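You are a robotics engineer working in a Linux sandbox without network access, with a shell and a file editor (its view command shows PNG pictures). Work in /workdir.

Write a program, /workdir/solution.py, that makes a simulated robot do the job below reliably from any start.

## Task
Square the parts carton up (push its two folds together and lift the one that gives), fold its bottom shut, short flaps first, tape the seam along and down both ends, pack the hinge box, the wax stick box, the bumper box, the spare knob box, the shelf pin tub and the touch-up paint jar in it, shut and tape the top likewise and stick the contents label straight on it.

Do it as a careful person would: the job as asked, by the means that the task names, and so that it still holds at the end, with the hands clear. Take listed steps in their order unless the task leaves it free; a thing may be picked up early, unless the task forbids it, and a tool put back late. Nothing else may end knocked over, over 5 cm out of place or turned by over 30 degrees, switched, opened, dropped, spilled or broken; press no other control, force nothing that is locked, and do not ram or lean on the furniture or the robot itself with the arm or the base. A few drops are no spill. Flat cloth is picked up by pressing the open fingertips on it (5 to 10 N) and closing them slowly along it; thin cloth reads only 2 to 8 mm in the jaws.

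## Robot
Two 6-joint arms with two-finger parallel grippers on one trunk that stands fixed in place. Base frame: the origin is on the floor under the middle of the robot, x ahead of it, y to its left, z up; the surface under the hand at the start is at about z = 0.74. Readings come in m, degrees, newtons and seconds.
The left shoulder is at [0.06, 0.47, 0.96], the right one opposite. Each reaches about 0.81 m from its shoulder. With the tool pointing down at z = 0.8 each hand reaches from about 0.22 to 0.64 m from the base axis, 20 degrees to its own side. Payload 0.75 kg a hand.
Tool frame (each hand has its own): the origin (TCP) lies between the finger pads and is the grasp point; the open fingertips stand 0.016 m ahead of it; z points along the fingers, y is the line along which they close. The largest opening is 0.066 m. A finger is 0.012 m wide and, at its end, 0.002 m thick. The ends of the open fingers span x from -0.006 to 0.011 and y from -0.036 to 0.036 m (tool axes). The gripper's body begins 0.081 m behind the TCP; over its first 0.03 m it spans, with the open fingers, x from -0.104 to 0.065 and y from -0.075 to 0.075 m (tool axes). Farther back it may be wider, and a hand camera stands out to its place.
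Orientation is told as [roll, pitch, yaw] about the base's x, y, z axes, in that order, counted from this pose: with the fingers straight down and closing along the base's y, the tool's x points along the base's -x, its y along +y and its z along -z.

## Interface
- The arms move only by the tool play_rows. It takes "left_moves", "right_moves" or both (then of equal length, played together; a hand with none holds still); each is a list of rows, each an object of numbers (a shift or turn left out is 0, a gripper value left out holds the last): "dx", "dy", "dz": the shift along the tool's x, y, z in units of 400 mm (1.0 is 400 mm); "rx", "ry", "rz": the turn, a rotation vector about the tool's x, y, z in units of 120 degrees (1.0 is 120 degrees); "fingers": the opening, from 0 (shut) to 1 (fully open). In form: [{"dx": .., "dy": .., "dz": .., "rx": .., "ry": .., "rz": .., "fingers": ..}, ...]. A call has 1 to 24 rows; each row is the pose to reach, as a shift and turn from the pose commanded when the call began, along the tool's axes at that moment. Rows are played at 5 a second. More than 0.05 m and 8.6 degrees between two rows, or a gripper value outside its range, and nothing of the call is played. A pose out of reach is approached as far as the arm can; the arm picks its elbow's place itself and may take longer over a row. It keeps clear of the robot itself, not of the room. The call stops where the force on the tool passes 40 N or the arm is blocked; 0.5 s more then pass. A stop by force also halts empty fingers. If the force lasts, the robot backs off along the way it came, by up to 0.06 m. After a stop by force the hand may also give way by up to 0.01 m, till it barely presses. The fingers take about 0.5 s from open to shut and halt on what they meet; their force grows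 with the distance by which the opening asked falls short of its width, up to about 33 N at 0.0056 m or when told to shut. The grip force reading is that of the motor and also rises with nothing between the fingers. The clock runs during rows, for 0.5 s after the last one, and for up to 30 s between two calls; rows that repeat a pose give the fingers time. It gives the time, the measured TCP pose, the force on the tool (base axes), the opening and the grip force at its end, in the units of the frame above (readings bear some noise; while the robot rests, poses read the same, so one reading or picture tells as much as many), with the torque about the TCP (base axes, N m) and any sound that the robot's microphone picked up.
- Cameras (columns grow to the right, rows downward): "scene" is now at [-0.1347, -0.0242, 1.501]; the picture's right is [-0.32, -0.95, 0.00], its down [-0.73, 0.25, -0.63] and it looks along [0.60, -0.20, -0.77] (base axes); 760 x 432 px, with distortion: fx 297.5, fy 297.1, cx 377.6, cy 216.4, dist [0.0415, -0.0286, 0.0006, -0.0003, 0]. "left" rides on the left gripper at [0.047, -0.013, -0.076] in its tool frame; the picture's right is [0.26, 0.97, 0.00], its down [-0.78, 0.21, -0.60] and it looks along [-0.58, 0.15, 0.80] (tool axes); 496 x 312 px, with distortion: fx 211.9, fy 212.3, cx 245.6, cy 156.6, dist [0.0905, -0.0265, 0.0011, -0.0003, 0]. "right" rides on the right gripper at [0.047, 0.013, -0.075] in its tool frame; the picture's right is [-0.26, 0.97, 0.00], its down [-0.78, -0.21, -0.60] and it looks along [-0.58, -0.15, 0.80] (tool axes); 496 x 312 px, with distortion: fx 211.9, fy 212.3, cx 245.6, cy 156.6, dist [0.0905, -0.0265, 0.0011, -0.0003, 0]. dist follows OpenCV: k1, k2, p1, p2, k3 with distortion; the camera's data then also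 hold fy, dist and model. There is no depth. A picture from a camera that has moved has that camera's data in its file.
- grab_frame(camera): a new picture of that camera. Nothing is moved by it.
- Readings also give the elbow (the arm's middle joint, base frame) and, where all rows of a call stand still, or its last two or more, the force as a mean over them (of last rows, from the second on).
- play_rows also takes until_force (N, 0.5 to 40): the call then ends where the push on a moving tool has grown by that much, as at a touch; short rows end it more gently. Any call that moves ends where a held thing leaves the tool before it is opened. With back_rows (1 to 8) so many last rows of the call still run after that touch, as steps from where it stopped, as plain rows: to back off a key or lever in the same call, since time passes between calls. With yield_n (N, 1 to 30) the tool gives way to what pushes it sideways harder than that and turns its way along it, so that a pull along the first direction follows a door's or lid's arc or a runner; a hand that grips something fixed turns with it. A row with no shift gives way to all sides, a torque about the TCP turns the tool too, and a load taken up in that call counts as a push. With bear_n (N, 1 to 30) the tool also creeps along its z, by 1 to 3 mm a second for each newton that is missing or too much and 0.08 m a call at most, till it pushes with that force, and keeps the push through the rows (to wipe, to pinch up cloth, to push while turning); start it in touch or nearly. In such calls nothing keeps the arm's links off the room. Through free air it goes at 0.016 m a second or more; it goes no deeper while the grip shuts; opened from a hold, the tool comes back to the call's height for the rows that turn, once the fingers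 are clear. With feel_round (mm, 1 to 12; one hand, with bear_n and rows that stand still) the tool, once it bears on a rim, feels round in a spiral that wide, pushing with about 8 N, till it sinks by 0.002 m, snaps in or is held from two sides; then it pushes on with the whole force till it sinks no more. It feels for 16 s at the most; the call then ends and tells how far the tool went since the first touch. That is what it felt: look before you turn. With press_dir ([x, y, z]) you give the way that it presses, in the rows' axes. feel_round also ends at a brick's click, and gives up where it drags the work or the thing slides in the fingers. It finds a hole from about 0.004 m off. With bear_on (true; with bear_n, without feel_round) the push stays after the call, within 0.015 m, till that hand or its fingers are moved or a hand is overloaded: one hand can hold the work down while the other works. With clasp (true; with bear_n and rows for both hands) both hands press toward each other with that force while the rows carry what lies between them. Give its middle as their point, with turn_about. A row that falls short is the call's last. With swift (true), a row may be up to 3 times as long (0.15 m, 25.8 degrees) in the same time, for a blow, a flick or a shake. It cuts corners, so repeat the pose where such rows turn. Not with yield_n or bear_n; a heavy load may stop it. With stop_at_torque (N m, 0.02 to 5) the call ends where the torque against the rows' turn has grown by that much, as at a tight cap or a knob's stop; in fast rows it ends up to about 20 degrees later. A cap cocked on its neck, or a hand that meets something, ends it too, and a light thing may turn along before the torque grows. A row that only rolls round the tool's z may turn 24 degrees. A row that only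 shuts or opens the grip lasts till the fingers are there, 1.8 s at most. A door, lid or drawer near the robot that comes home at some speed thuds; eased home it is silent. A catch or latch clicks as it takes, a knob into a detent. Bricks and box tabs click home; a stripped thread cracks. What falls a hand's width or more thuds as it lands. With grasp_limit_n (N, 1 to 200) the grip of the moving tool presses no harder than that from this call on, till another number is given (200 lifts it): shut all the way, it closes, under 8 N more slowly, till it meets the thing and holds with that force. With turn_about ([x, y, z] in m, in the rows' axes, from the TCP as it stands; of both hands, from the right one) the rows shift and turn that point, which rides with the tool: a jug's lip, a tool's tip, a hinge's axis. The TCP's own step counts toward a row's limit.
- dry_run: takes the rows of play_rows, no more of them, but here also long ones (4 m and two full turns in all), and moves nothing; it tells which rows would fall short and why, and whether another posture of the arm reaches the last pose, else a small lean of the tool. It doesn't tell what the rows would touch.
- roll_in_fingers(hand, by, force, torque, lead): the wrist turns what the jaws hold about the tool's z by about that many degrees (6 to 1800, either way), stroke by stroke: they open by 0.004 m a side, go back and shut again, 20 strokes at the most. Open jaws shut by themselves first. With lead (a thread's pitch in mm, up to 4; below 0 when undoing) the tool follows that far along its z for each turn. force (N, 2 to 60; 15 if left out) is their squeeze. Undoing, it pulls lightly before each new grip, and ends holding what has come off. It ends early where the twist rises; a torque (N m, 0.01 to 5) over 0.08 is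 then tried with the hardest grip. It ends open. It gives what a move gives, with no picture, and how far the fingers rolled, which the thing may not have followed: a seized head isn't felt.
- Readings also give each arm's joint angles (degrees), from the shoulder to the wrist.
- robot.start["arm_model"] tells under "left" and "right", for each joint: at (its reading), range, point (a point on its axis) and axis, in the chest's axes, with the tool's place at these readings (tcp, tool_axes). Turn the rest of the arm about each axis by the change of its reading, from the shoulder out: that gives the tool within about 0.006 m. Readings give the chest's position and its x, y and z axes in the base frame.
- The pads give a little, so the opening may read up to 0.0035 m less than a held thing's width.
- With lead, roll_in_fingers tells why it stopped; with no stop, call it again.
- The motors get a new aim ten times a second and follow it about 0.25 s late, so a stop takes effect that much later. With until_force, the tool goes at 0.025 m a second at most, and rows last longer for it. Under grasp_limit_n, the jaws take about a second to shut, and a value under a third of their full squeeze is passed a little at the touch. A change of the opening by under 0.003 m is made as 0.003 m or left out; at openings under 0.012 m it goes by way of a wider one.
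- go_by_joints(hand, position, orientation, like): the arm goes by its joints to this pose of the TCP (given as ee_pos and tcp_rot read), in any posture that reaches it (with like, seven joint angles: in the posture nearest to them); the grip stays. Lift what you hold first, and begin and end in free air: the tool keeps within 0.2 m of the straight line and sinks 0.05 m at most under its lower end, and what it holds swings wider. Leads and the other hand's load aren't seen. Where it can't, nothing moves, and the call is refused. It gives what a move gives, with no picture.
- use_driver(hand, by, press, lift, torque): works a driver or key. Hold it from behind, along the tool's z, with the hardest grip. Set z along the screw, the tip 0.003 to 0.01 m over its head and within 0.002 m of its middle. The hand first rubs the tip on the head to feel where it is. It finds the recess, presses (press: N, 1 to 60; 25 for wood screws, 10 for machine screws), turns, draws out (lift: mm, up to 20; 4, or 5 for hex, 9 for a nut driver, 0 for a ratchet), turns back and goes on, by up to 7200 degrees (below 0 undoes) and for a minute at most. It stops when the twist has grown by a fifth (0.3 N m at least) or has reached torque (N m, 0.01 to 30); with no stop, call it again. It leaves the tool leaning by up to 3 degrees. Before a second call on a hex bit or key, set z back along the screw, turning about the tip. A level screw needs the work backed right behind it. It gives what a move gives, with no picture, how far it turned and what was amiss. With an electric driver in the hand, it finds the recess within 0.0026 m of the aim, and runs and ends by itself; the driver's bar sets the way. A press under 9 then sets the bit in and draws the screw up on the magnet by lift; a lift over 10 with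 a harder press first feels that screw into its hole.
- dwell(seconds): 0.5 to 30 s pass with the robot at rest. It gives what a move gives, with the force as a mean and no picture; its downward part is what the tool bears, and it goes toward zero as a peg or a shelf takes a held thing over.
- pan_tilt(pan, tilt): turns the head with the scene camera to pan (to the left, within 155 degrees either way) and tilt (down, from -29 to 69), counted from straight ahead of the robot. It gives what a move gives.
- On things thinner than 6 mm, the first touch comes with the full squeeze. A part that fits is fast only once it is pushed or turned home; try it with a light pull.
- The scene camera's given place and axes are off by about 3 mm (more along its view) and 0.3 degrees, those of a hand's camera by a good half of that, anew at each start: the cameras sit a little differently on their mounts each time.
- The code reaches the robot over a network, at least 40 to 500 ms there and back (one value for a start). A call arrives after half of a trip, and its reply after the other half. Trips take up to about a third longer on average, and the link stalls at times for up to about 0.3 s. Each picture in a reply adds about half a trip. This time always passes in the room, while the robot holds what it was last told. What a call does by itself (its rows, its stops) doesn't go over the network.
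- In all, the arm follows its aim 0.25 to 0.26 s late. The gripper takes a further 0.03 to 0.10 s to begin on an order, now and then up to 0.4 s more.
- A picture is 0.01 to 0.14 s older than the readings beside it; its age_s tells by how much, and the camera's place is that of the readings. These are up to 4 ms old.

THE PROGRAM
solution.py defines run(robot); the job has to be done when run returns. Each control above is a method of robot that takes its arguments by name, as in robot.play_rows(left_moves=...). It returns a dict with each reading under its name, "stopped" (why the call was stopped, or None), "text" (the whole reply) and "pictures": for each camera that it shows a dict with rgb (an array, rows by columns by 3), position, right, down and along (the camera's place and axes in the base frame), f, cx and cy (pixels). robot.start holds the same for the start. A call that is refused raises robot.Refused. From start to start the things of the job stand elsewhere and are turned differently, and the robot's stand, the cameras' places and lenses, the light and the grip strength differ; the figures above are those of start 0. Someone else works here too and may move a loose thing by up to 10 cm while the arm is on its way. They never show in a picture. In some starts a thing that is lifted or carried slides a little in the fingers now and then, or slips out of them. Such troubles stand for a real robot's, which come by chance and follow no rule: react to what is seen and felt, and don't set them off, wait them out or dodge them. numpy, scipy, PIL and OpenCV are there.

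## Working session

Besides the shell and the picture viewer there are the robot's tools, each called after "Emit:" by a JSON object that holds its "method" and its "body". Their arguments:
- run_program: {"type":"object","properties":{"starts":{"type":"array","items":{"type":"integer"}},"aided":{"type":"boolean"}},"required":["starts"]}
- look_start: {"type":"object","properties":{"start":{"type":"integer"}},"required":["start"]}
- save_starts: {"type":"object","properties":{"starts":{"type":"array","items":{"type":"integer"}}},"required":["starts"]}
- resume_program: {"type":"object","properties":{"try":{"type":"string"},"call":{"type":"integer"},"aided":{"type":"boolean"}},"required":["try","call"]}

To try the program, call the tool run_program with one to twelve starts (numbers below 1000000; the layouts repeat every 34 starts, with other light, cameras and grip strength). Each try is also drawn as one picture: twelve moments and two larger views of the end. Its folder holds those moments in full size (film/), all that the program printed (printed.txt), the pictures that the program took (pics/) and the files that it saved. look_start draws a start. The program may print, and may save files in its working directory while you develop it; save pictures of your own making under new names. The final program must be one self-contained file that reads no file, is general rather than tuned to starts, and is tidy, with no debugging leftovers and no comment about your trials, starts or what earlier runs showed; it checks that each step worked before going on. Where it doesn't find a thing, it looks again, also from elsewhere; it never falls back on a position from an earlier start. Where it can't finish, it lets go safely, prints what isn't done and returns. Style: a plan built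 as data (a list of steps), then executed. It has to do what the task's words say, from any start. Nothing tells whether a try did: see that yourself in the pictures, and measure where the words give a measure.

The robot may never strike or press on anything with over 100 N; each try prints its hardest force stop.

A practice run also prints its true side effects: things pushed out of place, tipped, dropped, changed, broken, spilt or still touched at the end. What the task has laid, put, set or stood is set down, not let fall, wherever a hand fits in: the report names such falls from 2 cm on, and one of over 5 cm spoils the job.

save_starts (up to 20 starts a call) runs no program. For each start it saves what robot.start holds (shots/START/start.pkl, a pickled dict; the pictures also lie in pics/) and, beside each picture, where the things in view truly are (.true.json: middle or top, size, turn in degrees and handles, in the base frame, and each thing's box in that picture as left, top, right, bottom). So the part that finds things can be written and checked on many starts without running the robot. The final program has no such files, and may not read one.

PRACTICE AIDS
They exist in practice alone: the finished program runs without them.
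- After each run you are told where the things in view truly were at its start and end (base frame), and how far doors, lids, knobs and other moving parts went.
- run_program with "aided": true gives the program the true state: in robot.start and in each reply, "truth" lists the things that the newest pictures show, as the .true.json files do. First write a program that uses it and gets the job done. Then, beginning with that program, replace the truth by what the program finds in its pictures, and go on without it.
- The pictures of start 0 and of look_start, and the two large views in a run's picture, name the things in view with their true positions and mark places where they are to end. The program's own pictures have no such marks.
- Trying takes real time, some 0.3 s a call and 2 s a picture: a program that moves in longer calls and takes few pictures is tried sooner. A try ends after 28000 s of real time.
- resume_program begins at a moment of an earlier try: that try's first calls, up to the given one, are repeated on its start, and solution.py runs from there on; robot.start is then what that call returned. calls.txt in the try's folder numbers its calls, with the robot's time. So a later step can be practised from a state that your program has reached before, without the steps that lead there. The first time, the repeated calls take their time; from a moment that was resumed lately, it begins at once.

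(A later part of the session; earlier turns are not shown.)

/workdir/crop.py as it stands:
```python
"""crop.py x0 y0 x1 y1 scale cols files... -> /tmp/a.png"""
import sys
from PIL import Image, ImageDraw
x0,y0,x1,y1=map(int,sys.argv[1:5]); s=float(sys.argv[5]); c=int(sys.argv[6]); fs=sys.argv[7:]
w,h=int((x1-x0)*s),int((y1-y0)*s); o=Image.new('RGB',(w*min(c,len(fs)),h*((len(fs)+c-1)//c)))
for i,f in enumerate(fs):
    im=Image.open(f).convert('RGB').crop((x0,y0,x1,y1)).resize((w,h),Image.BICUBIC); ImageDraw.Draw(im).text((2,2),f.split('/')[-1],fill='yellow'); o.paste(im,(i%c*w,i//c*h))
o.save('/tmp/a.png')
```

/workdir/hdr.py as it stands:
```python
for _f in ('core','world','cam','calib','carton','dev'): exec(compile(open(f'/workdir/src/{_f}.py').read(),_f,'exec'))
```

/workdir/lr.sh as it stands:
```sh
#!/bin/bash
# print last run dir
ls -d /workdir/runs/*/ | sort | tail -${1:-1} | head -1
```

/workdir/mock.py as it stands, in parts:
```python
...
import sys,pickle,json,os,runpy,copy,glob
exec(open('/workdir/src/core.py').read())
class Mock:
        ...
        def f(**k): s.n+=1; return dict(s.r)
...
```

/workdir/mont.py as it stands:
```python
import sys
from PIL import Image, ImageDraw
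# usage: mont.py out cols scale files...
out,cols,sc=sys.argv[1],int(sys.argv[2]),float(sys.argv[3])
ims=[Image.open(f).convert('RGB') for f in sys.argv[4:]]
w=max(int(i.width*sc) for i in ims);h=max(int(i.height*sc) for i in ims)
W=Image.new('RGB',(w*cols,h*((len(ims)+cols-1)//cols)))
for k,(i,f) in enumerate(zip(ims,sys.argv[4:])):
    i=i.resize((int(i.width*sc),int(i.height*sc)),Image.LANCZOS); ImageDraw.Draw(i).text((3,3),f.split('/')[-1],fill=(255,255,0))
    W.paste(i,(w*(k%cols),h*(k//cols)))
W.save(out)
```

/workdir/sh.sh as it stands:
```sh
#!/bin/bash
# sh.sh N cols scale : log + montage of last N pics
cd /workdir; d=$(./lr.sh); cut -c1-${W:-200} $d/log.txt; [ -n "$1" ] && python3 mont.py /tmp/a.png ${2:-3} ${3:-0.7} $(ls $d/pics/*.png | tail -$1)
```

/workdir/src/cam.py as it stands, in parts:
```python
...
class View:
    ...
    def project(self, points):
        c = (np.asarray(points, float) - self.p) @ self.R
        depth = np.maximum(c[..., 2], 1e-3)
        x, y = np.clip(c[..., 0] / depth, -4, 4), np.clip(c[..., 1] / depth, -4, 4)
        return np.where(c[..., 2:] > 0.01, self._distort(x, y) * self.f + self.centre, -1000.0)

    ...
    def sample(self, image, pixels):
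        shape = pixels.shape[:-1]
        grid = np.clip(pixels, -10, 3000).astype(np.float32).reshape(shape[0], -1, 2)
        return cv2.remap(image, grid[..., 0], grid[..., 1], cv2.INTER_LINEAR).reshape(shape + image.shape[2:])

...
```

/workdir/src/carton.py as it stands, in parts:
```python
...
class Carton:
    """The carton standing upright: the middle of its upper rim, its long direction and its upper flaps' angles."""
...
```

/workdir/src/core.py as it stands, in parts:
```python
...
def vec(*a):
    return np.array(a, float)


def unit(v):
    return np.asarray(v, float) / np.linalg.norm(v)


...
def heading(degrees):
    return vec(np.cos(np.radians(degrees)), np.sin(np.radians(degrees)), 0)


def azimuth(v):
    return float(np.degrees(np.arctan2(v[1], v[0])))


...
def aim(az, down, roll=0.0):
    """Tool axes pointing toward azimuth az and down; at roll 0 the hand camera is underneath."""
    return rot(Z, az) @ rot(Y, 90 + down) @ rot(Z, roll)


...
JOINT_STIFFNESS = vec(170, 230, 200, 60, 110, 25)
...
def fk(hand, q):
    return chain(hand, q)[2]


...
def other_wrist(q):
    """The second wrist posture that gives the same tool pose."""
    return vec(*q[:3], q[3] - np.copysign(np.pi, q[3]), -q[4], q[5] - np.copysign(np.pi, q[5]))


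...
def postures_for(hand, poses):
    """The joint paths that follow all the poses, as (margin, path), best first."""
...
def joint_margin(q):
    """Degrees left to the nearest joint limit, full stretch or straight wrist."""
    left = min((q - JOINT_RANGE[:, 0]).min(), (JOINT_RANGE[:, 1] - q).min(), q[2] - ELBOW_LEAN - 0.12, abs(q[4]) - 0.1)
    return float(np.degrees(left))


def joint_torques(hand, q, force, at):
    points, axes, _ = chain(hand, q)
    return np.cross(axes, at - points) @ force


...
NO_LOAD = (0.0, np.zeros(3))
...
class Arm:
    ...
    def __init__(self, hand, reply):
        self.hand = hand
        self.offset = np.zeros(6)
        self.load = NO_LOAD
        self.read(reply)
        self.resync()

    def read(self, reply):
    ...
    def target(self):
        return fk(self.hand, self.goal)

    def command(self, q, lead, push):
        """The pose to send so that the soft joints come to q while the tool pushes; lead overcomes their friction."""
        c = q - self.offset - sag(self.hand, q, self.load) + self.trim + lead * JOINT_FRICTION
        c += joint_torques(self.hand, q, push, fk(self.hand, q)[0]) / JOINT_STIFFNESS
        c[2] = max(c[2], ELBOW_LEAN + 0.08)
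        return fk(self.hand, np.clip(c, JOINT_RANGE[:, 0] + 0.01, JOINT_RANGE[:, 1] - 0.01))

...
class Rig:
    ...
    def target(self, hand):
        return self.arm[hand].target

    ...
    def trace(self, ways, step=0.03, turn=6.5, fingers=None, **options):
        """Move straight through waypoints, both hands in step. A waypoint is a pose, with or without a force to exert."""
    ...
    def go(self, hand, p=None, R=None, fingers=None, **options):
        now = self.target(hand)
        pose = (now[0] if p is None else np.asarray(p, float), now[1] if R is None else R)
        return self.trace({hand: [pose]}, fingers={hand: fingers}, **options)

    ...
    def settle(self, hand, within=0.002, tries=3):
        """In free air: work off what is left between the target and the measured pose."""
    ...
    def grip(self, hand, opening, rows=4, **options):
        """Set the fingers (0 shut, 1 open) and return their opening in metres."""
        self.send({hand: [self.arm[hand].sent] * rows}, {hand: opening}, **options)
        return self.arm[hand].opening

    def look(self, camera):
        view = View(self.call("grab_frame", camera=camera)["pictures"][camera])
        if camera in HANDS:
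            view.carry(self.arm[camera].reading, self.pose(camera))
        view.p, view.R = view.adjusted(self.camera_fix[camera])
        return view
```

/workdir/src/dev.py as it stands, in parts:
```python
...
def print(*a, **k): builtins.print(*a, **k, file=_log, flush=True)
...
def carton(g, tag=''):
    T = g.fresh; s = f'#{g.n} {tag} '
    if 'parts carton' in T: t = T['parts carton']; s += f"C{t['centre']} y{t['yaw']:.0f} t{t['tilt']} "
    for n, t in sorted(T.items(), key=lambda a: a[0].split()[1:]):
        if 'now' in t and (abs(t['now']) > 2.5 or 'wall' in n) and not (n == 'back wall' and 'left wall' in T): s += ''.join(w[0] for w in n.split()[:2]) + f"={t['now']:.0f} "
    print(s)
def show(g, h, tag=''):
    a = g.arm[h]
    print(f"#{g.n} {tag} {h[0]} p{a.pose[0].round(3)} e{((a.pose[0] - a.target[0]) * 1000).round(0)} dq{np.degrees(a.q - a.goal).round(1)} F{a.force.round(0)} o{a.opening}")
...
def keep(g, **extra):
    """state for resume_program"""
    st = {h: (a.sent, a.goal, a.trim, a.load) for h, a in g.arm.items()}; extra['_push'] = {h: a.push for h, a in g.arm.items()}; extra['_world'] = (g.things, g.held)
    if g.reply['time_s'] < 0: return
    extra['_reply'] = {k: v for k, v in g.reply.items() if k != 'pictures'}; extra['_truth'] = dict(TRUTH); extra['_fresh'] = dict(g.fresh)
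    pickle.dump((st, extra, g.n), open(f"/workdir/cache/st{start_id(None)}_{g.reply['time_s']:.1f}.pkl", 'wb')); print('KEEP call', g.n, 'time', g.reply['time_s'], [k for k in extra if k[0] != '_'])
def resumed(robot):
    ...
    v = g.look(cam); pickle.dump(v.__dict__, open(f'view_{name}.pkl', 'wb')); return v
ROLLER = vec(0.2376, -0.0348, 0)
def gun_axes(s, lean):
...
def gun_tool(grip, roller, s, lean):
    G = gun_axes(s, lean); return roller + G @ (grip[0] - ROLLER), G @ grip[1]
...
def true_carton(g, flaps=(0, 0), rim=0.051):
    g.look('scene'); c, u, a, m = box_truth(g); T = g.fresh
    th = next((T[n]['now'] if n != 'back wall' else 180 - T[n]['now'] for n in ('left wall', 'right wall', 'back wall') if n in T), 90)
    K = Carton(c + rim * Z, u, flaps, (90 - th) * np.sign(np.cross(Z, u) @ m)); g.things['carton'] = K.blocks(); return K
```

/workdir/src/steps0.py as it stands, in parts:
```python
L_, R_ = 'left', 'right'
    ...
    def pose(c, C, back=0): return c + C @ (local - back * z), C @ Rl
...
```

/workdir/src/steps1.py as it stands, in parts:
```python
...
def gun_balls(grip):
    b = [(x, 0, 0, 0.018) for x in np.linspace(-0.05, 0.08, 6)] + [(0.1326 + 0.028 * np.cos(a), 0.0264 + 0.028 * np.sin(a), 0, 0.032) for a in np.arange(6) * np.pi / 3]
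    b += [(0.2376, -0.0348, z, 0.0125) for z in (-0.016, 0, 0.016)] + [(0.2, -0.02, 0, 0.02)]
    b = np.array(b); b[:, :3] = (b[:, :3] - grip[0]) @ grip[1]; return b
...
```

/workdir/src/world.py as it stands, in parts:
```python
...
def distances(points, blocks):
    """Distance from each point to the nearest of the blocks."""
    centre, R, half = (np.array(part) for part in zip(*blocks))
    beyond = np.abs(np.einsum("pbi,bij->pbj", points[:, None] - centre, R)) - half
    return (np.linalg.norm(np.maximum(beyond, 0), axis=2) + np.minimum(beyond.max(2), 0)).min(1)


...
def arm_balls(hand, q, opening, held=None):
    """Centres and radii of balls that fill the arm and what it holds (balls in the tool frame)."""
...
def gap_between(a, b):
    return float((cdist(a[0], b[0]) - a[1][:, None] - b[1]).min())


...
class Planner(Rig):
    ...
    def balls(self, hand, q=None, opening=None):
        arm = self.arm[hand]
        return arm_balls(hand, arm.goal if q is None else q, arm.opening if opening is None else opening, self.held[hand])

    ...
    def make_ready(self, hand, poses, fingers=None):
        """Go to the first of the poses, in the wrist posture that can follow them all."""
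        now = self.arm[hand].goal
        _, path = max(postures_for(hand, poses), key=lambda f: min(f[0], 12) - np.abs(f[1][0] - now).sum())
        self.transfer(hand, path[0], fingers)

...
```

View /tmp/a.png

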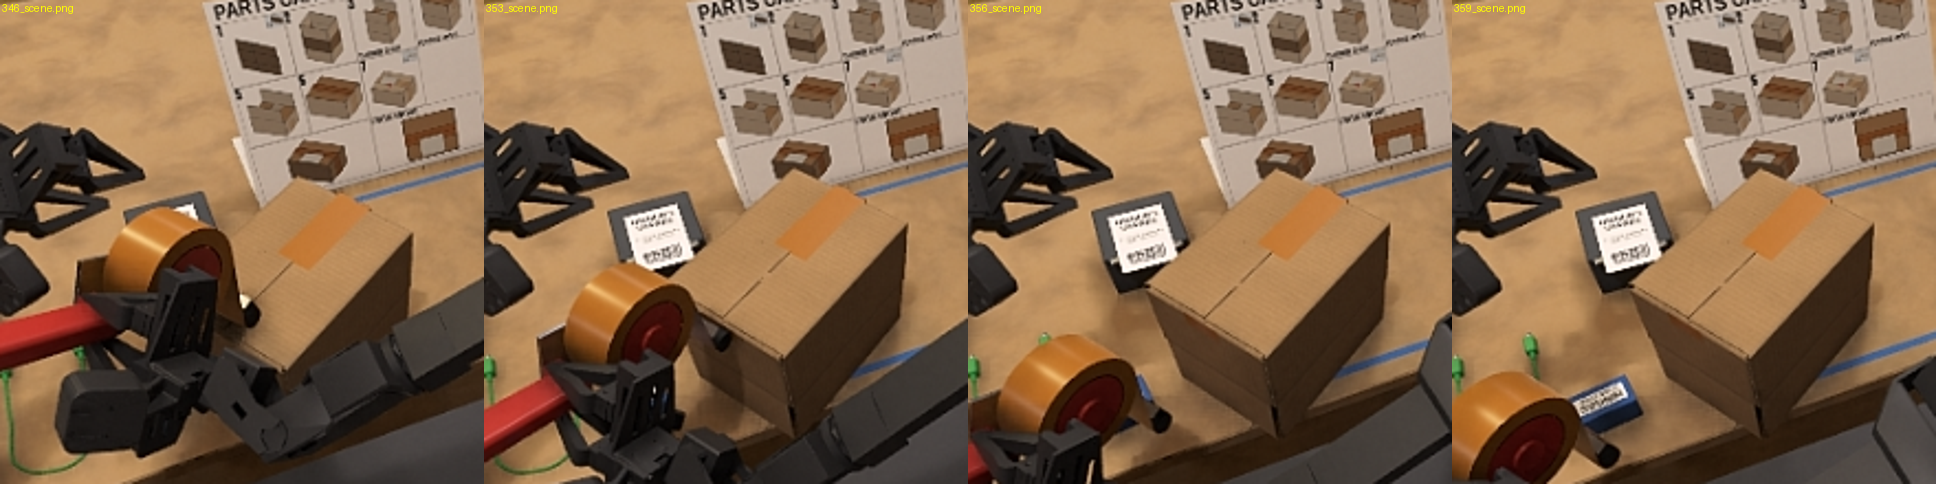

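```bash
cd /workdir && cat >> src/steps1.py <<'E'
def gun_true(g, K, grip):
    """roller (along, across, up) in the carton frame and lean, from truth"""
    t = g.fresh.get('red tape gun')
    if not t: return 'no truth'
    p, R = g.pose(R_); G = R @ grip[1].T; d = unit(np.array(t['centre']) - t['handles'][0]); d0 = G @ unit(vec(.0934, .017, 0))
    G = Rotation.align_vectors([d], [d0])[0].as_matrix() @ G
    r = np.array(t['centre']) + G @ (ROLLER - [.0934, .017, 0]) - K.middle
    return f"r({r @ K.along * 1000:.0f},{r @ K.across * 1000:.0f},{r[2] * 1000:.0f}) lean {np.degrees(np.arctan2(G[:, 0] @ K.along, -G[2, 0])):.0f} e{((p - g.target(R_)[0]) @ np.column_stack([K.along, K.across, Z]) * 1000).round(0)} F{(g.arm[R_].force @ np.column_stack([K.along, K.across, Z])).round(0)} o{g.arm[R_].opening}"
E
cat hdr.py - > solution.py <<'E'
exec(open('/workdir/src/steps0.py').read()); exec(open('/workdir/src/steps1.py').read())
def run(robot):
    g,ex=resumed(robot); grip=ex['grip']
    K=true_carton(g,(90,90)); s=-K.along
    def to(a,c,h,l,f=(0,0),say=True,step=.01):
        g.trace({R_:[(*gun_tool(grip,K.at(a,c,h),s,l),f[0]*s-f[1]*Z)]},step=step)
        if say: print(g.n,(round(a,3),c,h,round(l),f),gun_true(g,K,grip))
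    to(.16,0,.05,0,say=False)
    for c,l0,l1 in ((.056,18,38),(-.056,-24,-44)):
        to(.105,c,.05,l0,say=False,step=.03); to(.105,c,.014,l0,(0,10))
        for k in np.linspace(0,1,6)[1:]: to(.105-.09*k,c,.014,l0+(l1-l0)*k,(0,10))
        to(.02,c,.13,0,say=False,step=.03)
    to(.105,0,.05,0,say=False,step=.03); to(.105,0,.022,0)
    for k in range(1,9): to(.105-.011*k,0,.022-.0025*k,0)
    to(.02,0,.13,0,say=False,step=.03); to(.2,0,.1,0,say=False,step=.03); v=g.look('scene')
    xs=np.arange(-.14,.14,.0005); cs=np.arange(-.1,.1,.0005)
    P=K.middle+xs[None,:,None]*K.along+cs[::-1,None,None]*K.across+.002*Z
    im=v.sample(v.rgb,v.project(P)).copy()
    for a in np.arange(-.12,.121,.02): im[-12:,int((a+.14)/.0005)]=255
    cv2.imwrite('top.png',im[...,::-1])
E
python3 mock.py 0 607.7
```

```text
MOCK: bad row call 30 right [ 0.438  -0.2049  1.2511] [ 35. -18. 112.   4.  -5.  -4.]
MOCK: bad row call 30 right [ 0.4624 -0.2228  1.2321] [ 30. -16. 112. -32.  -8.  31.]
mock ok
```

Emit:
{"method": "resume_program", "body": {"try": "048_start0", "call": 265, "aided": true}}

```text
start 0: the program ran to its end; ended at 660 s after 31 calls; force stops 1, the hardest at 40 N; side effects: spares carton front bottom is still touched; spares tape gun is still touched; picture: runs/051_start0/film.png
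truly, at the start (base frame, m): hinge box middle [0.308, 0.049, 0.76], turned 97.0 degrees; parts carton inside top [0.425, -0.26, 0.828], turned -90.0 degrees; wax stick box middle [0.345, -0.045, 0.751], turned -89.0 degrees; bumper box middle [0.424, 0.112, 0.75], turned 159.0 degrees; spare knob box middle [0.42, -0.045, 0.76], turned -89.0 degrees; shelf pin tub middle [0.502, 0.003, 0.757], turned 146.0 degrees; touch-up paint jar middle [0.414, 0.019, 0.761], turned -159.0 degrees; contents label middle [0.59, 0.005, 0.815], turned -90.0 degrees; parts carton front bottom flap middle [0.376, -0.26, 0.742], turned to 0.0 degrees (shut 90.0, open 0.0); parts carton left bottom flap middle [0.38, -0.225, 0.749], turned to 0.0 degrees (shut 90.0, open 0.0); parts carton back bottom flap middle [0.376, -0.43, 0.752], turned to 0.0 degrees (shut 90.0, open 0.0); parts carton left wall middle [0.47, -0.225, 0.749], turned to 2.0 degrees (shut 90.0, open 0.0); parts carton back wall middle [0.47, -0.43, 0.752], turned to 178.0 degrees (shut 90.0, open 0.0); parts carton left top flap middle [0.56, -0.225, 0.749], turned to 0.0 degrees (shut 90.0, open 0.0); parts carton front top flap middle [0.564, -0.26, 0.742], turned to 0.0 degrees (shut 90.0, open 0.0); parts carton back top flap middle [0.564, -0.43, 0.752], turned to 0.0 degrees (shut 90.0, open 0.0)
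truly, at the end (base frame, m): parts carton middle [0.263, -0.149, 0.872], turned -96.0 degrees; hinge box middle [0.361, 0.094, 0.76], turned 98.0 degrees; parts carton inside top [0.348, -0.158, 0.919], turned -96.0 degrees; wax stick box middle [0.393, 0.407, 0.751], turned 1.0 degrees; bumper box middle [0.358, 0.311, 0.75], turned -179.0 degrees; spare knob box middle [0.355, 0.499, 0.76], turned 0.0 degrees; shelf pin tub middle [0.456, 0.499, 0.757], turned -165.0 degrees; touch-up paint jar middle [0.446, 0.31, 0.761], turned -106.0 degrees; contents label middle [0.59, 0.005, 0.815], turned -90.0 degrees; red tape gun middle [0.522, -0.325, 1.175], turned 37.0 degrees; parts carton left bottom flap middle [0.358, -0.078, 0.922], turned to 88.5 degrees (shut 90.0, open 0.0); parts carton left wall middle [0.363, -0.035, 0.874], turned to 91.2 degrees (shut 90.0, open 0.0); parts carton front bottom flap middle [0.296, -0.152, 0.949], turned to 53.6 degrees (shut 90.0, open 0.0); parts carton back bottom flap middle [0.4, -0.16, 0.952], turned to 53.1 degrees (shut 90.0, open 0.0); parts carton back wall middle [0.436, -0.164, 0.876], turned to 88.8 degrees (shut 90.0, open 0.0); parts carton right bottom flap middle [0.339, -0.234, 0.922], turned to 88.5 degrees (shut 90.0, open 0.0)
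truly, parts that move: parts carton front bottom flap turns from 90 (shut) to 0 (open) degrees: 0 at the start, 0 to 90.3 on the way, 53.6 at the end; parts carton left bottom flap turns from 90 (shut) to 0 (open) degrees: 0 at the start, 0 to 90.2 on the way, 88.5 at the end; parts carton back bottom flap turns from 90 (shut) to 0 (open) degrees: 0 at the start, 0 to 90.3 on the way, 53.1 at the end; parts carton left wall turns from 90 (shut) to 0 (open) degrees: 2 at the start, 2 to 91.6 on the way, 91.2 at the end; parts carton back wall turns from 90 (shut) to 0 (open) degrees: 178 at the start, 88.4 to 178 on the way, 88.8 at the end; parts carton left top flap turns from 90 (shut) to 0 (open) degrees: 0 at the start, 0 to 0.9 on the way, 0.9 at the end; parts carton front top flap turns from 90 (shut) to 0 (open) degrees: 0 at the start, 0 to 0 on the way, 0 at the end; parts carton back top flap turns from 90 (shut) to 0 (open) degrees: 0 at the start, 0 to 0 on the way, 0 at the end
```

```bash
cd /workdir && W=150 ./sh.sh; d=$(./lr.sh); cp $d/top.png /tmp/a.png
```

```text
   box c[ 0.38  -0.12   0.877] u[ 0.56 -0.83  0.01] a[ 0.01 -0.01 -1.  ] th89 n7 res2.0
17 (0.105, 0.056, 0.014, 18, (0, 10)) r(103,53,10) lean 18 e[-2. -1. -5.] F[1. 3. 4.] o0.0218
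18 (np.float64(0.087), 0.056, 0.014, 22, (0, 10)) r(93,54,9) lean 24 e[ 1. -1. -6.] F[ 0. -1.  0.] o0.0218
19 (np.float64(0.069), 0.056, 0.014, 26, (0, 10)) r(78,53,10) lean 29 e[ 1. -2. -7.] F[1. 2. 0.] o0.0218
20 (np.float64(0.051), 0.056, 0.014, 30, (0, 10)) r(70,54,10) lean 31 e[18.  0. -5.] F[15. -6.  3.] o0.0218
   >> 21 ['stopped in row 5 (right hand): the force on the tool passed its limit at 40 N (the readings are from after the stop) (hand on the other arm
21 (np.float64(0.033), 0.056, 0.014, 34, (0, 10)) r(76,58,10) lean 31 e[-0. -0.  0.] F[-3.  4. -0.] o0.0218
22 (np.float64(0.015), 0.056, 0.014, 38, (0, 10)) r(66,58,14) lean 40 e[49.  9. -3.] F[26.  3.  3.] o0.0218
   >> 23 ['stopped in row 6 (right hand): the arm was blocked (hand on the other arm); the commanded pose is now the measured one']
25 (0.105, -0.056, 0.014, -24, (0, 10)) r(96,-53,10) lean -27 e[-0. -1. -9.] F[4. 2. 0.] o0.0218
26 (np.float64(0.087), -0.056, 0.014, -28, (0, 10)) r(80,-56,11) lean -30 e[ 1. -2. -9.] F[5. 6. 2.] o0.0218
27 (np.float64(0.069), -0.056, 0.014, -32, (0, 10)) r(60,-56,13) lean -35 e[ 0. -2. -9.] F[1. 2. 1.] o0.0218
28 (np.float64(0.051), -0.056, 0.014, -36, (0, 10)) r(42,-55,14) lean -39 e[  1.  -3. -10.] F[ 5.  2. -2.] o0.0218
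29 (np.float64(0.033), -0.056, 0.014, -40, (0, 10)) r(30,-52,13) lean -41 e[ 2. -2. -4.] F[3. 7. 4.] o0.0218
30 (np.float64(0.015), -0.056, 0.014, -44, (0, 10)) r(19,-49,18) lean -44 e[ 5. -3.  4.] F[4. 3. 8.] o0.0218
33 (0.105, 0, 0.022, 0, (0, 0)) r(104,14,28) lean 1 e[-1. -2.  5.] F[-0.  4. -3.] o0.0218
34 (0.094, 0, 0.0195, 0, (0, 0)) r(92,14,27) lean 1 e[-2. -2.  7.] F[-0. -1. -2.] o0.0218
35 (0.083, 0, 0.016999999999999998, 0, (0, 0)) r(79,14,21) lean 0 e[-2. -0.  3.] F[-0.  1. -3.] o0.0218
36 (0.072, 0, 0.014499999999999999, 0, (0, 0)) r(71,16,20) lean 1 e[-0. -1.  6.] F[ 1.  5. -1.] o0.0218
37 (0.061, 0, 0.011999999999999999, 0, (0, 0)) r(62,18,20) lean 1 e[-1. -1.  7.] F[ 1.  0. -3.] o0.0218
38 (0.05, 0, 0.009499999999999998, 0, (0, 0)) r(51,17,19) lean 1 e[ 0. -1.  9.] F[ 2.  2. -3.] o0.0218
39 (0.039, 0, 0.006999999999999999, 0, (0, 0)) r(39,19,18) lean 1 e[ 0. -1. 10.] F[ 1.  1. -2.] o0.0218
40 (0.028, 0, 0.004499999999999997, 0, (0, 0)) r(24,17,13) lean 0 e[-2. -1.  8.] F[-1. -2. -3.] o0.0218
41 (0.017, 0, 0.0019999999999999983, 0, (0, 0)) r(13,16,13) lean 0 e[-2. -1. 10.] F[ 1.  2. -1.] o0.0218
```

View /tmp/a.png

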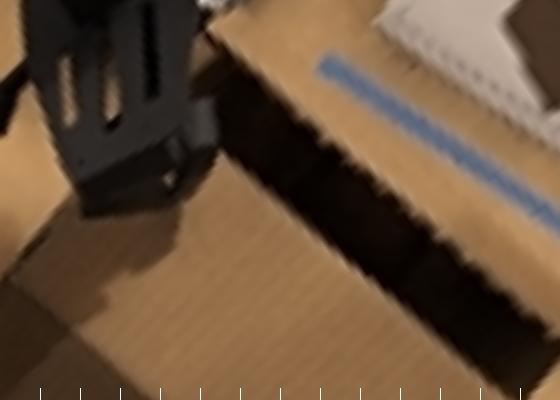

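```bash
cd /workdir && cat >> src/dev.py <<'E'
_follow = Rig.follow
def _dev_follow(self, paths, *a, **k):
    n = len(next(iter(paths.values()))); gap = 1
    for i in range(n):
        B = [self.balls(h, paths[h][i] if h in paths else None) for h in HANDS]; gap = min(gap, gap_between(*B))
    m = min(joint_margin(q) for p in paths.values() for q in p)
    if gap < 0.012 or m < 4:
        s = f'   !! call {self.n + 1} gap {gap * 1000:.0f} margin {m:.0f}'; print(s)
        if self.reply['time_s'] < 0: builtins.print(s)
    return _follow(self, paths, *a, **k)
Rig.follow = _dev_follow
E
python3 - <<'E'
import json
for n in range(20):
    T={}
    for c in ('scene','left','right'):
        for t in json.load(open(f'/workdir/shots/{n}/pics/000_{c}.true.json'))['things']: T[t['name']]=t
    l=T.get('contents label'); f=T.get('parts carton back wall') or T.get('parts carton left wall')
    print(n, l and (l['centre'][:2],l['yaw']), T['parts carton left wall']['pivot'][:2] if 'parts carton left wall' in T else None, end=' | ' if n%2==0 else '\n')
E
cat > /tmp/w/t5.py <<'E'
import os,time; os.environ['START']='0'
exec(open('/workdir/hdr.py').read()); exec(open('/workdir/src/steps1.py').read())
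import builtins; print=builtins.print
for beta in (10,0,-10,-20):
  grip=(vec(.06,0,-.005),aim(0,90-beta,180)); held=gun_balls(grip)
  print('beta',beta)
  for z in (.928,.845):
   row=''
   for c in ((.38,-.12),(.42,-.2),(.46,-.1)):
    row+=' | '
    for az in (105,115,124,135,145,155,165):
      K=Carton((*c,z),-heading(az)); s=-K.along
      P=[gun_tool(grip,K.at(a,0,h),s,l) for a,h,l in ((.137,-.045,-64),(.137,.0,-64),(.125,.015,-20),(.11,.015,0),(-.11,.015,15),(-.125,.015,40),(-.137,0,78),(-.137,-.05,78))]
      try:
        m,path=postures_for('right',P)[0]
        cl=min((distances(b[0],ROBOT_BLOCKS)-b[1]).min() for b in (arm_balls('right',q,.022,held) for q in path)); row+=f'{m:3.0f}/{cl*100:<2.0f} '
      except Trouble: row+=f'   x   '
   print('   ',z,row)
E
cd /tmp/w && python3 t5.py
```

```text
0 ([0.59, 0.005], -90.0) [0.47, -0.31] | 1 ([0.592, 0.083], -89.0) [0.489, -0.353]
2 ([0.551, 0.021], -109.0) [0.409, -0.393] | 3 ([0.576, 0.072], -94.0) [0.456, -0.304]
4 ([0.59, -0.045], -90.0) [0.47, -0.36] | 5 ([0.52, -0.04], -107.0) [0.428, -0.332]
6 ([0.505, 0.017], -95.0) None | 7 ([0.601, 0.053], -88.0) [0.509, -0.245]
8 ([0.594, 0.014], -86.0) [0.474, -0.322] | 9 ([0.641, 0.088], -102.0) [0.489, -0.234]
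10 ([0.628, 0.045], -108.0) [0.472, -0.314] | 11 ([0.644, 0.086], -108.0) [0.481, -0.225]
12 ([0.593, 0.068], -91.0) [0.463, -0.312] | 13 ([0.59, 0.005], -90.0) [0.47, -0.31]
14 ([0.588, 0.047], -94.0) [0.432, -0.35] | 15 ([0.59, 0.105], -90.0) [0.47, -0.21]
16 ([0.563, 0.01], -89.0) [0.467, -0.33] | 17 ([0.597, 0.027], -79.0) [0.488, -0.332]
18 ([0.568, -0.141], -99.0) [0.372, -0.396] | 19 ([0.599, 0.057], -80.0) [0.409, -0.211]
beta 10
    0.928  |    x     7/3    6/5    6/5    6/5    6/4     x    |   6/4    6/5    6/5    6/5    5/4    2/3     x    |    x      x     4/4    4/5    5/3     x      x   
    0.845  |    x      x    10/-3  20/-3  14/-3   3/-3    x    |   4/2   15/-1  21/-3  15/-3   6/-3    x      x    |    x      x     6/-1  11/-2    x      x      x   
beta 0
    0.928  |   1/3   16/4   23/5   23/5   23/5   18/4    6/3   |  20/4   23/5   23/5   23/5   20/4   10/3     x    |    x     9/3   21/5   21/5   14/4     x      x   
    0.845  |    x     6/-3  14/-3  21/-3  15/-3   7/-3    x    |  10/1   18/-0  23/-3  16/-3   9/-3    x      x    |    x      x    10/-0  13/-2   3/-3    x      x   
beta -10
    0.928  |  10/4   21/5   28/5   34/5   28/5   20/4   11/4   |  24/5   30/5   34/5   29/5   22/5   14/4    2/3   |    x    15/4   24/5   25/5   16/4    3/3     x   
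    0.845  |    x    10/-3  17/-4  20/-4  15/-4   8/-4    x    |  11/0   20/0   21/-3  16/-3  10/-4   2/-4    x    |    x     4/0   13/0   13/-3   4/-3    x      x   
beta -20
    0.928  |  11/4   19/4   26/4   33/4   28/4   21/4   13/4   |  17/5   24/6   30/5   29/4   23/4   16/4    8/3   |   7/3   18/4   26/5   24/5   17/4    7/3     x   
    0.845  |    x     7/-3  15/-4  18/-4  14/-4   9/-4   2/-4  |   4/-0  13/-0  20/-2  16/-3  11/-4   4/-4    x    |    x     7/-0  14/-0  12/-2   5/-3    x      x   
```

```bash
cd /workdir && d=runs/050_start0; python3 crop.py 120 140 300 312 3.3 3 $d/pics/349_left.png $d/pics/352_left.png $d/pics/355_left.png
```

```text
(no output)
```

View /tmp/a.png

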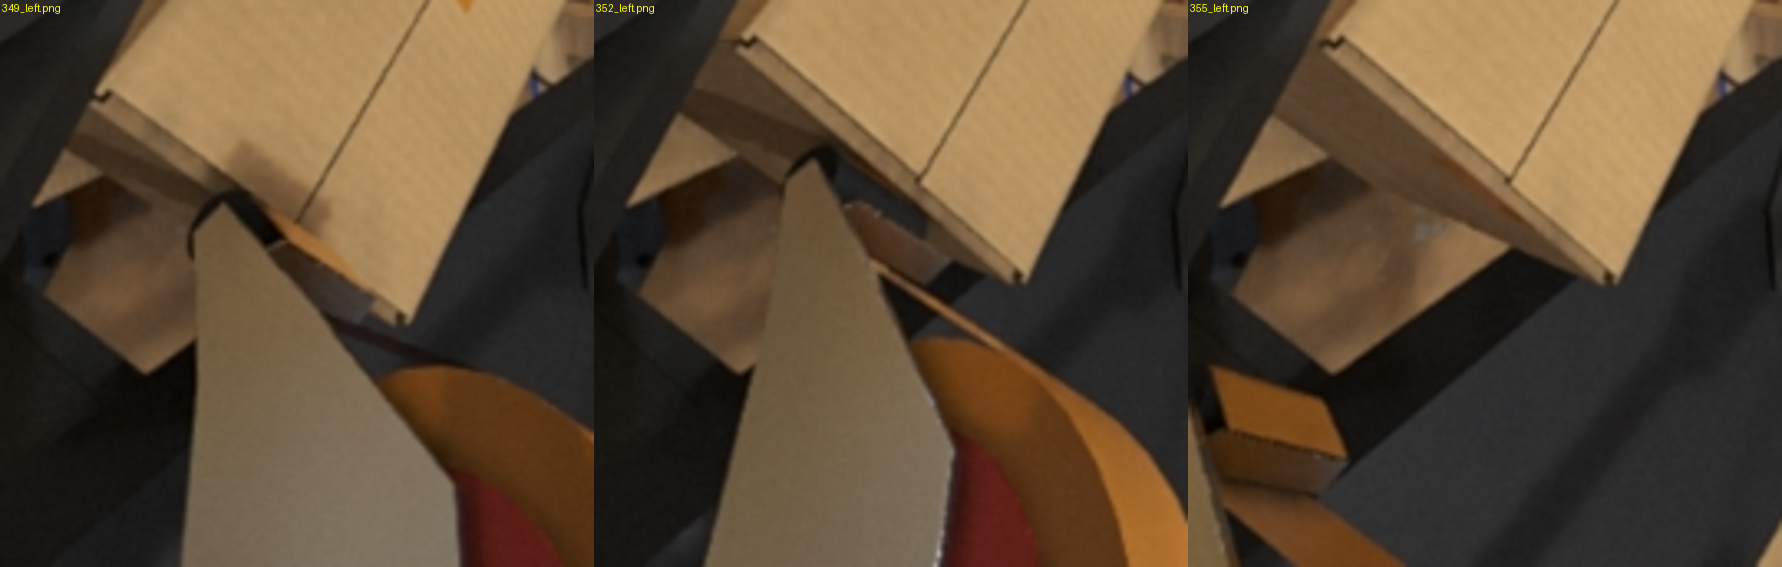

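```bash
cd /workdir && cat > /tmp/w/t6.py <<'E'
import os,time,itertools; os.environ['START']='0'
exec(open('/workdir/hdr.py').read()); exec(open('/workdir/src/steps1.py').read())
import builtins; print=builtins.print
grip=(vec(.06,0,-.005),aim(0,90,180)); held=gun_balls(grip)
for z,c,az in ((.928,(.38,-.12),124),(.845,(.38,-.12),124),(.845,(.40,-.15),115),(.845,(.42,-.08),124)):
  K=Carton((*c,z),-heading(az)); s=-K.along
  P=[gun_tool(grip,K.at(a,0,h),s,l) for a,h,l in ((.03,.015,5),(-.11,.015,15),(-.125,.015,40),(-.137,0,72),(-.137,-.05,72))]
  m,path=postures_for('right',P)[0]; RB=[arm_balls('right',q,.022,held) for q in path]; RB=(np.vstack([b[0] for b in RB]),np.concatenate([b[1] for b in RB]))
  res=[]
  for a,taz,down,roll in itertools.product((-.1,-.07,-.04),range(-150,-49,15),(35,45,55,65,75),(0,90,180,-90)):
    p=tip(K.at(a,.06,.004),aim(taz,down,roll))
    try: q0=ik('left',*p)
    except Trouble: continue
    q=max((q0,other_wrist(q0)),key=joint_margin); b=arm_balls('left',q,0.0)
    gap=gap_between(b,RB); low=(b[0][8:,2]-b[1][8:]).min()-z
    res.append((round(min(joint_margin(q),gap*1000,low*1000+10)),a,taz,down,roll,round(joint_margin(q)),round(gap*1000),round(low*1000)))
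  print(z,c,az,round(m)); [print('   ',r) for r in sorted(res,reverse=True)[:5]]
E
cd /tmp/w && python3 t6.py
```

```text
0.928 (0.38, -0.12) 124 25
    (33, -0.1, -120, 45, 90, 33, 33, 23)
    (31, -0.1, -120, 45, -90, 33, 31, 23)
    (27, -0.1, -120, 55, 180, 33, 27, 27)
    (27, -0.1, -120, 45, 0, 33, 27, 26)
    (26, -0.07, -120, 45, 90, 26, 32, 22)
0.845 (0.38, -0.12) 124 18
    (27, -0.1, -120, 55, 180, 27, 27, 30)
    (26, -0.1, -120, 45, 90, 26, 33, 23)
    (26, -0.1, -120, 45, 0, 26, 27, 26)
    (26, -0.1, -120, 45, -90, 26, 31, 23)
    (25, -0.07, -105, 45, -90, 28, 25, 23)
0.845 (0.4, -0.15) 115 14
    (17, -0.07, -105, 45, -90, 18, 17, 23)
    (15, -0.07, -105, 35, 0, 18, 15, 7)
    (15, -0.1, -105, 45, -90, 24, 15, 23)
    (15, -0.1, -105, 35, 0, 23, 15, 7)
    (15, -0.1, -120, 55, 180, 15, 15, 30)
0.845 (0.42, -0.08) 124 11
    (26, -0.1, -120, 55, 180, 26, 27, 30)
    (25, -0.07, -105, 45, -90, 27, 25, 23)
    (25, -0.1, -120, 45, 90, 25, 33, 23)
    (25, -0.1, -120, 45, 0, 25, 27, 26)
    (25, -0.1, -120, 45, -90, 25, 31, 23)
```

```bash
cd /workdir && python3 - <<'E'
s=open('src/core.py').read()
s=s.replace("        self.load = NO_LOAD\n","        self.load = NO_LOAD\n        self.point = np.zeros(3)\n",1)
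s=s.replace("        c += joint_torques(self.hand, q, push, fk(self.hand, q)[0]) / JOINT_STIFFNESS\n","        p, R = fk(self.hand, q)\n        c += joint_torques(self.hand, q, push, p + R @ self.point) / JOINT_STIFFNESS\n",1)
open('src/core.py','w').write(s)
s=open('src/dev.py').read()
s=s.replace("ROLLER = vec(0.2376, -0.0348, 0)","ROLLER = vec(0.2355, -0.0348, 0)")
open('src/dev.py','w').write(s)
E
cat >> src/steps1.py <<'E'
def side_hold(g, K, force=16, at=-0.06, across=0.055):
    R = aim(azimuth(K.along) - 70, 48, 0)
    way = [(*tip(K.at(at, across + o, h), R), -f * Z) for o, h, f in ((0.02, 0.04, 0), (0, 0.015, 0), (0, 0.004, force))]
    g.make_ready(L_, way, 1); g.settle(L_); g.trace({L_: way[1:]}, step=0.012); show(g, L_); carton(g)
def top_picture(g, K, name='top.png'):
    v = g.look('scene'); xs = np.arange(-.16, .16, .0005); cs = np.arange(-.1, .1, .0005)
    P = K.middle + xs[None, :, None] * K.along + cs[::-1, None, None] * K.across + .002 * Z
    im = v.sample(v.rgb, v.project(P)).copy(); cv2.imwrite(name, im[..., ::-1])
E
cat hdr.py - > solution.py <<'E'
exec(open('/workdir/src/steps0.py').read()); exec(open('/workdir/src/steps1.py').read())
def run(robot):
    g,ex=resumed(robot); grip=ex['grip']; g.arm[R_].point=grip[1].T@(ROLLER-grip[0])
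    K=true_carton(g,(90,90)); s=-K.along
    def to(a,h,l,f=(0,0),say=True,step=.01):
        g.trace({R_:[(*gun_tool(grip,K.at(a,0,h),s,l),f[0]*s-f[1]*Z)]},step=step)
        if say: print(g.n,(a,h,l,f),gun_true(g,K,grip))
    to(.16,-.055,-66,step=.03); to(.14,-.055,-66); to(.134,-.055,-66,(7,0)); to(.134,-.03,-66,(7,0)); to(.134,0.0,-66,(7,0)); carton(g)
    to(.14,.02,-40); to(.125,.025,0); to(.122,.012,0,(0,8)); to(.08,.012,5,(0,8)); to(.03,.012,5,(0,8)); g.look(L_)
    p,R=g.target(L_); g.trace({L_:[(p+.01*Z,R)]},step=.005); g.go(L_,p+.03*Z+.02*s); carton(g)
    side_hold(g,K); g.look('scene'); keep(g,grip=grip)
    to(-.04,.012,10,(0,8)); to(-.118,.012,15,(0,8)); g.look('scene')
    to(-.13,.025,35); to(-.15,.005,72); to(-.134,-.002,72,(-7,0)); carton(g)
    to(-.134,-.03,72,(-7,0)); to(-.134,-.06,72,(-7,0)); carton(g); g.look('scene')
    for l in (60,50,40): to(-.136,-.06,l,(-4,0))
    to(-.17,-.06,60); to(-.21,-.05,60); to(-.25,-.04,60); carton(g); g.look('scene')
    keep(g,grip=grip)
E
python3 mock.py 0 607.7
```

```text
   !! call 35 gap 10 margin 34
   !! call 37 gap 11 margin 43
mock ok
```

Emit:
{"method": "resume_program", "body": {"try": "048_start0", "call": 265, "aided": true}}

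```text
start 0: the program ran to its end; ended at 673 s after 37 calls; force stops 0; side effects: spares carton back bottom is still touched; spares tape gun is still touched; picture: runs/052_start0/film.png
truly, at the start (base frame, m): hinge box middle [0.308, 0.049, 0.76], turned 97.0 degrees; parts carton inside top [0.425, -0.26, 0.828], turned -90.0 degrees; wax stick box middle [0.345, -0.045, 0.751], turned -89.0 degrees; bumper box middle [0.424, 0.112, 0.75], turned 159.0 degrees; spare knob box middle [0.42, -0.045, 0.76], turned -89.0 degrees; shelf pin tub middle [0.502, 0.003, 0.757], turned 146.0 degrees; touch-up paint jar middle [0.414, 0.019, 0.761], turned -159.0 degrees; contents label middle [0.59, 0.005, 0.815], turned -90.0 degrees; parts carton front bottom flap middle [0.376, -0.26, 0.742], turned to 0.0 degrees (shut 90.0, open 0.0); parts carton left bottom flap middle [0.38, -0.225, 0.749], turned to 0.0 degrees (shut 90.0, open 0.0); parts carton back bottom flap middle [0.376, -0.43, 0.752], turned to 0.0 degrees (shut 90.0, open 0.0); parts carton left wall middle [0.47, -0.225, 0.749], turned to 2.0 degrees (shut 90.0, open 0.0); parts carton back wall middle [0.47, -0.43, 0.752], turned to 178.0 degrees (shut 90.0, open 0.0); parts carton left top flap middle [0.56, -0.225, 0.749], turned to 0.0 degrees (shut 90.0, open 0.0); parts carton front top flap middle [0.564, -0.26, 0.742], turned to 0.0 degrees (shut 90.0, open 0.0); parts carton back top flap middle [0.564, -0.43, 0.752], turned to 0.0 degrees (shut 90.0, open 0.0)
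truly, at the end (base frame, m): parts carton middle [0.304, -0.168, 0.876], turned -55.0 degrees; hinge box middle [0.361, 0.094, 0.76], turned 98.0 degrees; parts carton inside top [0.375, -0.118, 0.921], turned -55.0 degrees; wax stick box middle [0.393, 0.407, 0.751], turned 1.0 degrees; spare knob box middle [0.355, 0.499, 0.76], turned 0.0 degrees; shelf pin tub middle [0.456, 0.499, 0.757], turned -165.0 degrees; touch-up paint jar middle [0.446, 0.31, 0.761], turned -106.0 degrees; contents label middle [0.59, 0.005, 0.815], turned -90.0 degrees; red tape gun middle [0.186, 0.166, 1.009], turned -50.0 degrees; parts carton left bottom flap middle [0.33, -0.055, 0.923], turned to 90.1 degrees (shut 90.0, open 0.0); parts carton back bottom flap middle [0.412, -0.095, 0.927], turned to 90.3 degrees (shut 90.0, open 0.0); parts carton back wall middle [0.447, -0.07, 0.876], turned to 90.8 degrees (shut 90.0, open 0.0); parts carton left wall middle [0.305, -0.019, 0.876], turned to 89.2 degrees (shut 90.0, open 0.0); parts carton front bottom flap middle [0.339, -0.143, 0.927], turned to 90.2 degrees (shut 90.0, open 0.0); parts carton left top flap middle [0.305, -0.019, 0.786], turned to -0.0 degrees (shut 90.0, open 0.0); parts carton front top flap middle [0.306, -0.166, 0.783], turned to 3.6 degrees (shut 90.0, open 0.0)
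truly, parts that move: parts carton front bottom flap turns from 90 (shut) to 0 (open) degrees: 0 at the start, 0 to 90.3 on the way, 90.2 at the end; parts carton left bottom flap turns from 90 (shut) to 0 (open) degrees: 0 at the start, 0 to 90.3 on the way, 90.1 at the end; parts carton back bottom flap turns from 90 (shut) to 0 (open) degrees: 0 at the start, 0 to 90.3 on the way, 90.3 at the end; parts carton left wall turns from 90 (shut) to 0 (open) degrees: 2 at the start, 2 to 89.4 on the way, 89.2 at the end; parts carton back wall turns from 90 (shut) to 0 (open) degrees: 178 at the start, 90.6 to 178 on the way, 90.8 at the end; parts carton left top flap turns from 90 (shut) to 0 (open) degrees: 0 at the start, 0 to 0 on the way, -0 at the end; parts carton front top flap turns from 90 (shut) to 0 (open) degrees: 0 at the start, 0 to 3.6 on the way, 3.6 at the end; parts carton back top flap turns from 90 (shut) to 0 (open) degrees: 0 at the start, 0 to 0 on the way, 0 at the end
```

```bash
cd /workdir && W=150 ./sh.sh; d=$(./lr.sh); python3 crop.py 200 60 420 280 2.2 4 $(ls $d/pics/*scene.png | tail -4)
```

```text
   box c[ 0.38  -0.12   0.877] u[ 0.56 -0.83  0.01] a[ 0.01 -0.01 -1.  ] th89 n7 res2.0
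15 (0.16, -0.055, -66, (0, 0)) r(155,-1,-53) lean -66 e[-3. -1.  3.] F[ 1.  1. -4.] o0.0218
16 (0.14, -0.055, -66, (0, 0)) r(137,-3,-54) lean -66 e[-2. -1.  2.] F[ 0.  1. -5.] o0.0218
17 (0.134, -0.055, -66, (7, 0)) r(134,-1,-55) lean -66 e[ 1. -2.  1.] F[10.  1. -6.] o0.0218
   >> 18 ['heard: rip']
18 (0.134, -0.03, -66, (7, 0)) r(133,-1,-35) lean -65 e[ 0. -2. -2.] F[ 9. -0. -7.] o0.0218
   >> 19 ['heard: rip']
19 (0.134, 0.0, -66, (7, 0)) r(132,-2,-5) lean -65 e[-1. -2. -2.] F[ 9.  2. -9.] o0.0218
#19  C[0.307, -0.167, 0.877] y-56 t90 lb=90 fb=90 bb=90 lw=89 
20 (0.14, 0.02, -40, (0, 0)) r(140,-0,18) lean -39 e[-1. -1.  1.] F[ 0.  3. -4.] o0.0218
21 (0.125, 0.025, 0, (0, 0)) r(124,-1,26) lean 1 e[-1. -1.  1.] F[ 0.  1. -4.] o0.0218
   >> 22 ['heard: rip']
22 (0.122, 0.012, 0, (0, 8)) r(130,-4,5) lean 3 e[ 1. -1. -7.] F[ 3.  3. -1.] o0.0218
   >> 23 ['heard: rip']
23 (0.08, 0.012, 5, (0, 8)) r(133,-0,-2) lean 19 e[ 10.  -1. -13.] F[ 6.  6. -1.] o0.0241
   >> 24 ['heard: rip']
24 (0.03, 0.012, 5, (0, 8)) r(117,12,10) lean 30 e[10.  0. -6.] F[ 6. -1.  1.] o0.0266
   >> 27 ['heard: rip']
#27  C[0.307, -0.165, 0.876] y-55 t90 lb=90 fb=90 bb=90 lw=89 
#33  l p[ 0.398 -0.027  0.945] e[-0.  4.  1.] dq[ 0.2 -1.   1.5  0.1 -0.1  0.5] F[12. -7. 29.] o0.0655
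#33  C[0.302, -0.168, 0.876] y-55 t90 lb=90 bb=90 fb=90 rb=90 lw=89 
KEEP call 34 time 643.3 ['grip']
   >> 35 ['heard: rip, rip']
35 (-0.04, 0.012, 10, (0, 8)) r(-6,4,11) lean 21 e[ 2. -1. -1.] F[2. 1. 2.] o0.0237
   !! call 36 gap 10 margin 34
   >> 36 ['heard: rip, rip']
36 (-0.118, 0.012, 15, (0, 8)) r(-87,6,12) lean 25 e[ 0. -0. -4.] F[ 3. -3. -1.] o0.0237
   !! call 38 gap 11 margin 43
   >> 38 ['heard: rip']
38 (-0.13, 0.025, 35, (0, 0)) r(-131,3,31) lean 35 e[ 0. -1.  7.] F[ 5. -4. -5.] o0.0218
39 (-0.15, 0.005, 72, (0, 0)) r(-150,5,14) lean 72 e[ 1. -1. 10.] F[ 3. -1. -4.] o0.0218
40 (-0.134, -0.002, 72, (-7, 0)) r(-130,4,7) lean 74 e[2. 2. 6.] F[-7.  2. -4.] o0.0218
#40  C[0.302, -0.169, 0.876] y-55 t90 lb=90 bb=90 fb=90 lw=89 
41 (-0.134, -0.03, 72, (-7, 0)) r(-120,2,11) lean 80 e[ 5.  3. 19.] F[ 3. -3.  2.] o0.0226
42 (-0.134, -0.06, 72, (-7, 0)) r(-105,9,13) lean 91 e[ 7.  4. 18.] F[ 8. -8.  4.] o0.0244
#42  C[0.302, -0.169, 0.876] y-55 t90 lb=90 bb=90 fb=90 lw=89 
44 (-0.136, -0.06, 60, (-4, 0)) r(-104,13,13) lean 80 e[-1.  2. 21.] F[-9.  1.  5.] o0.0248
45 (-0.136, -0.06, 50, (-4, 0)) r(-101,14,13) lean 69 e[-6. -4. 29.] F[-7.  0.  7.] o0.0248
46 (-0.136, -0.06, 40, (-4, 0)) r(-99,15,12) lean 59 e[-9. -7. 37.] F[-7. -4. 12.] o0.0248
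47 (-0.17, -0.06, 60, (0, 0)) r(-176,9,-64) lean 56 e[-0. -1.  9.] F[10. -7. -4.] o0.0226
   >> 48 ['heard: snap']
48 (-0.21, -0.05, 60, (0, 0)) r(-220,10,-53) lean 55 e[-2. -0. 12.] F[ 8. -5. -3.] o0.0226
49 (-0.25, -0.04, 60, (0, 0)) r(-259,12,-43) lean 55 e[-1. -0. 14.] F[ 6. -4. -3.] o0.0226
#49  C[0.304, -0.168, 0.876] y-55 t90 lb=90 bb=90 fb=90 lw=89 
KEEP call 50 time 673.0 ['grip']
```

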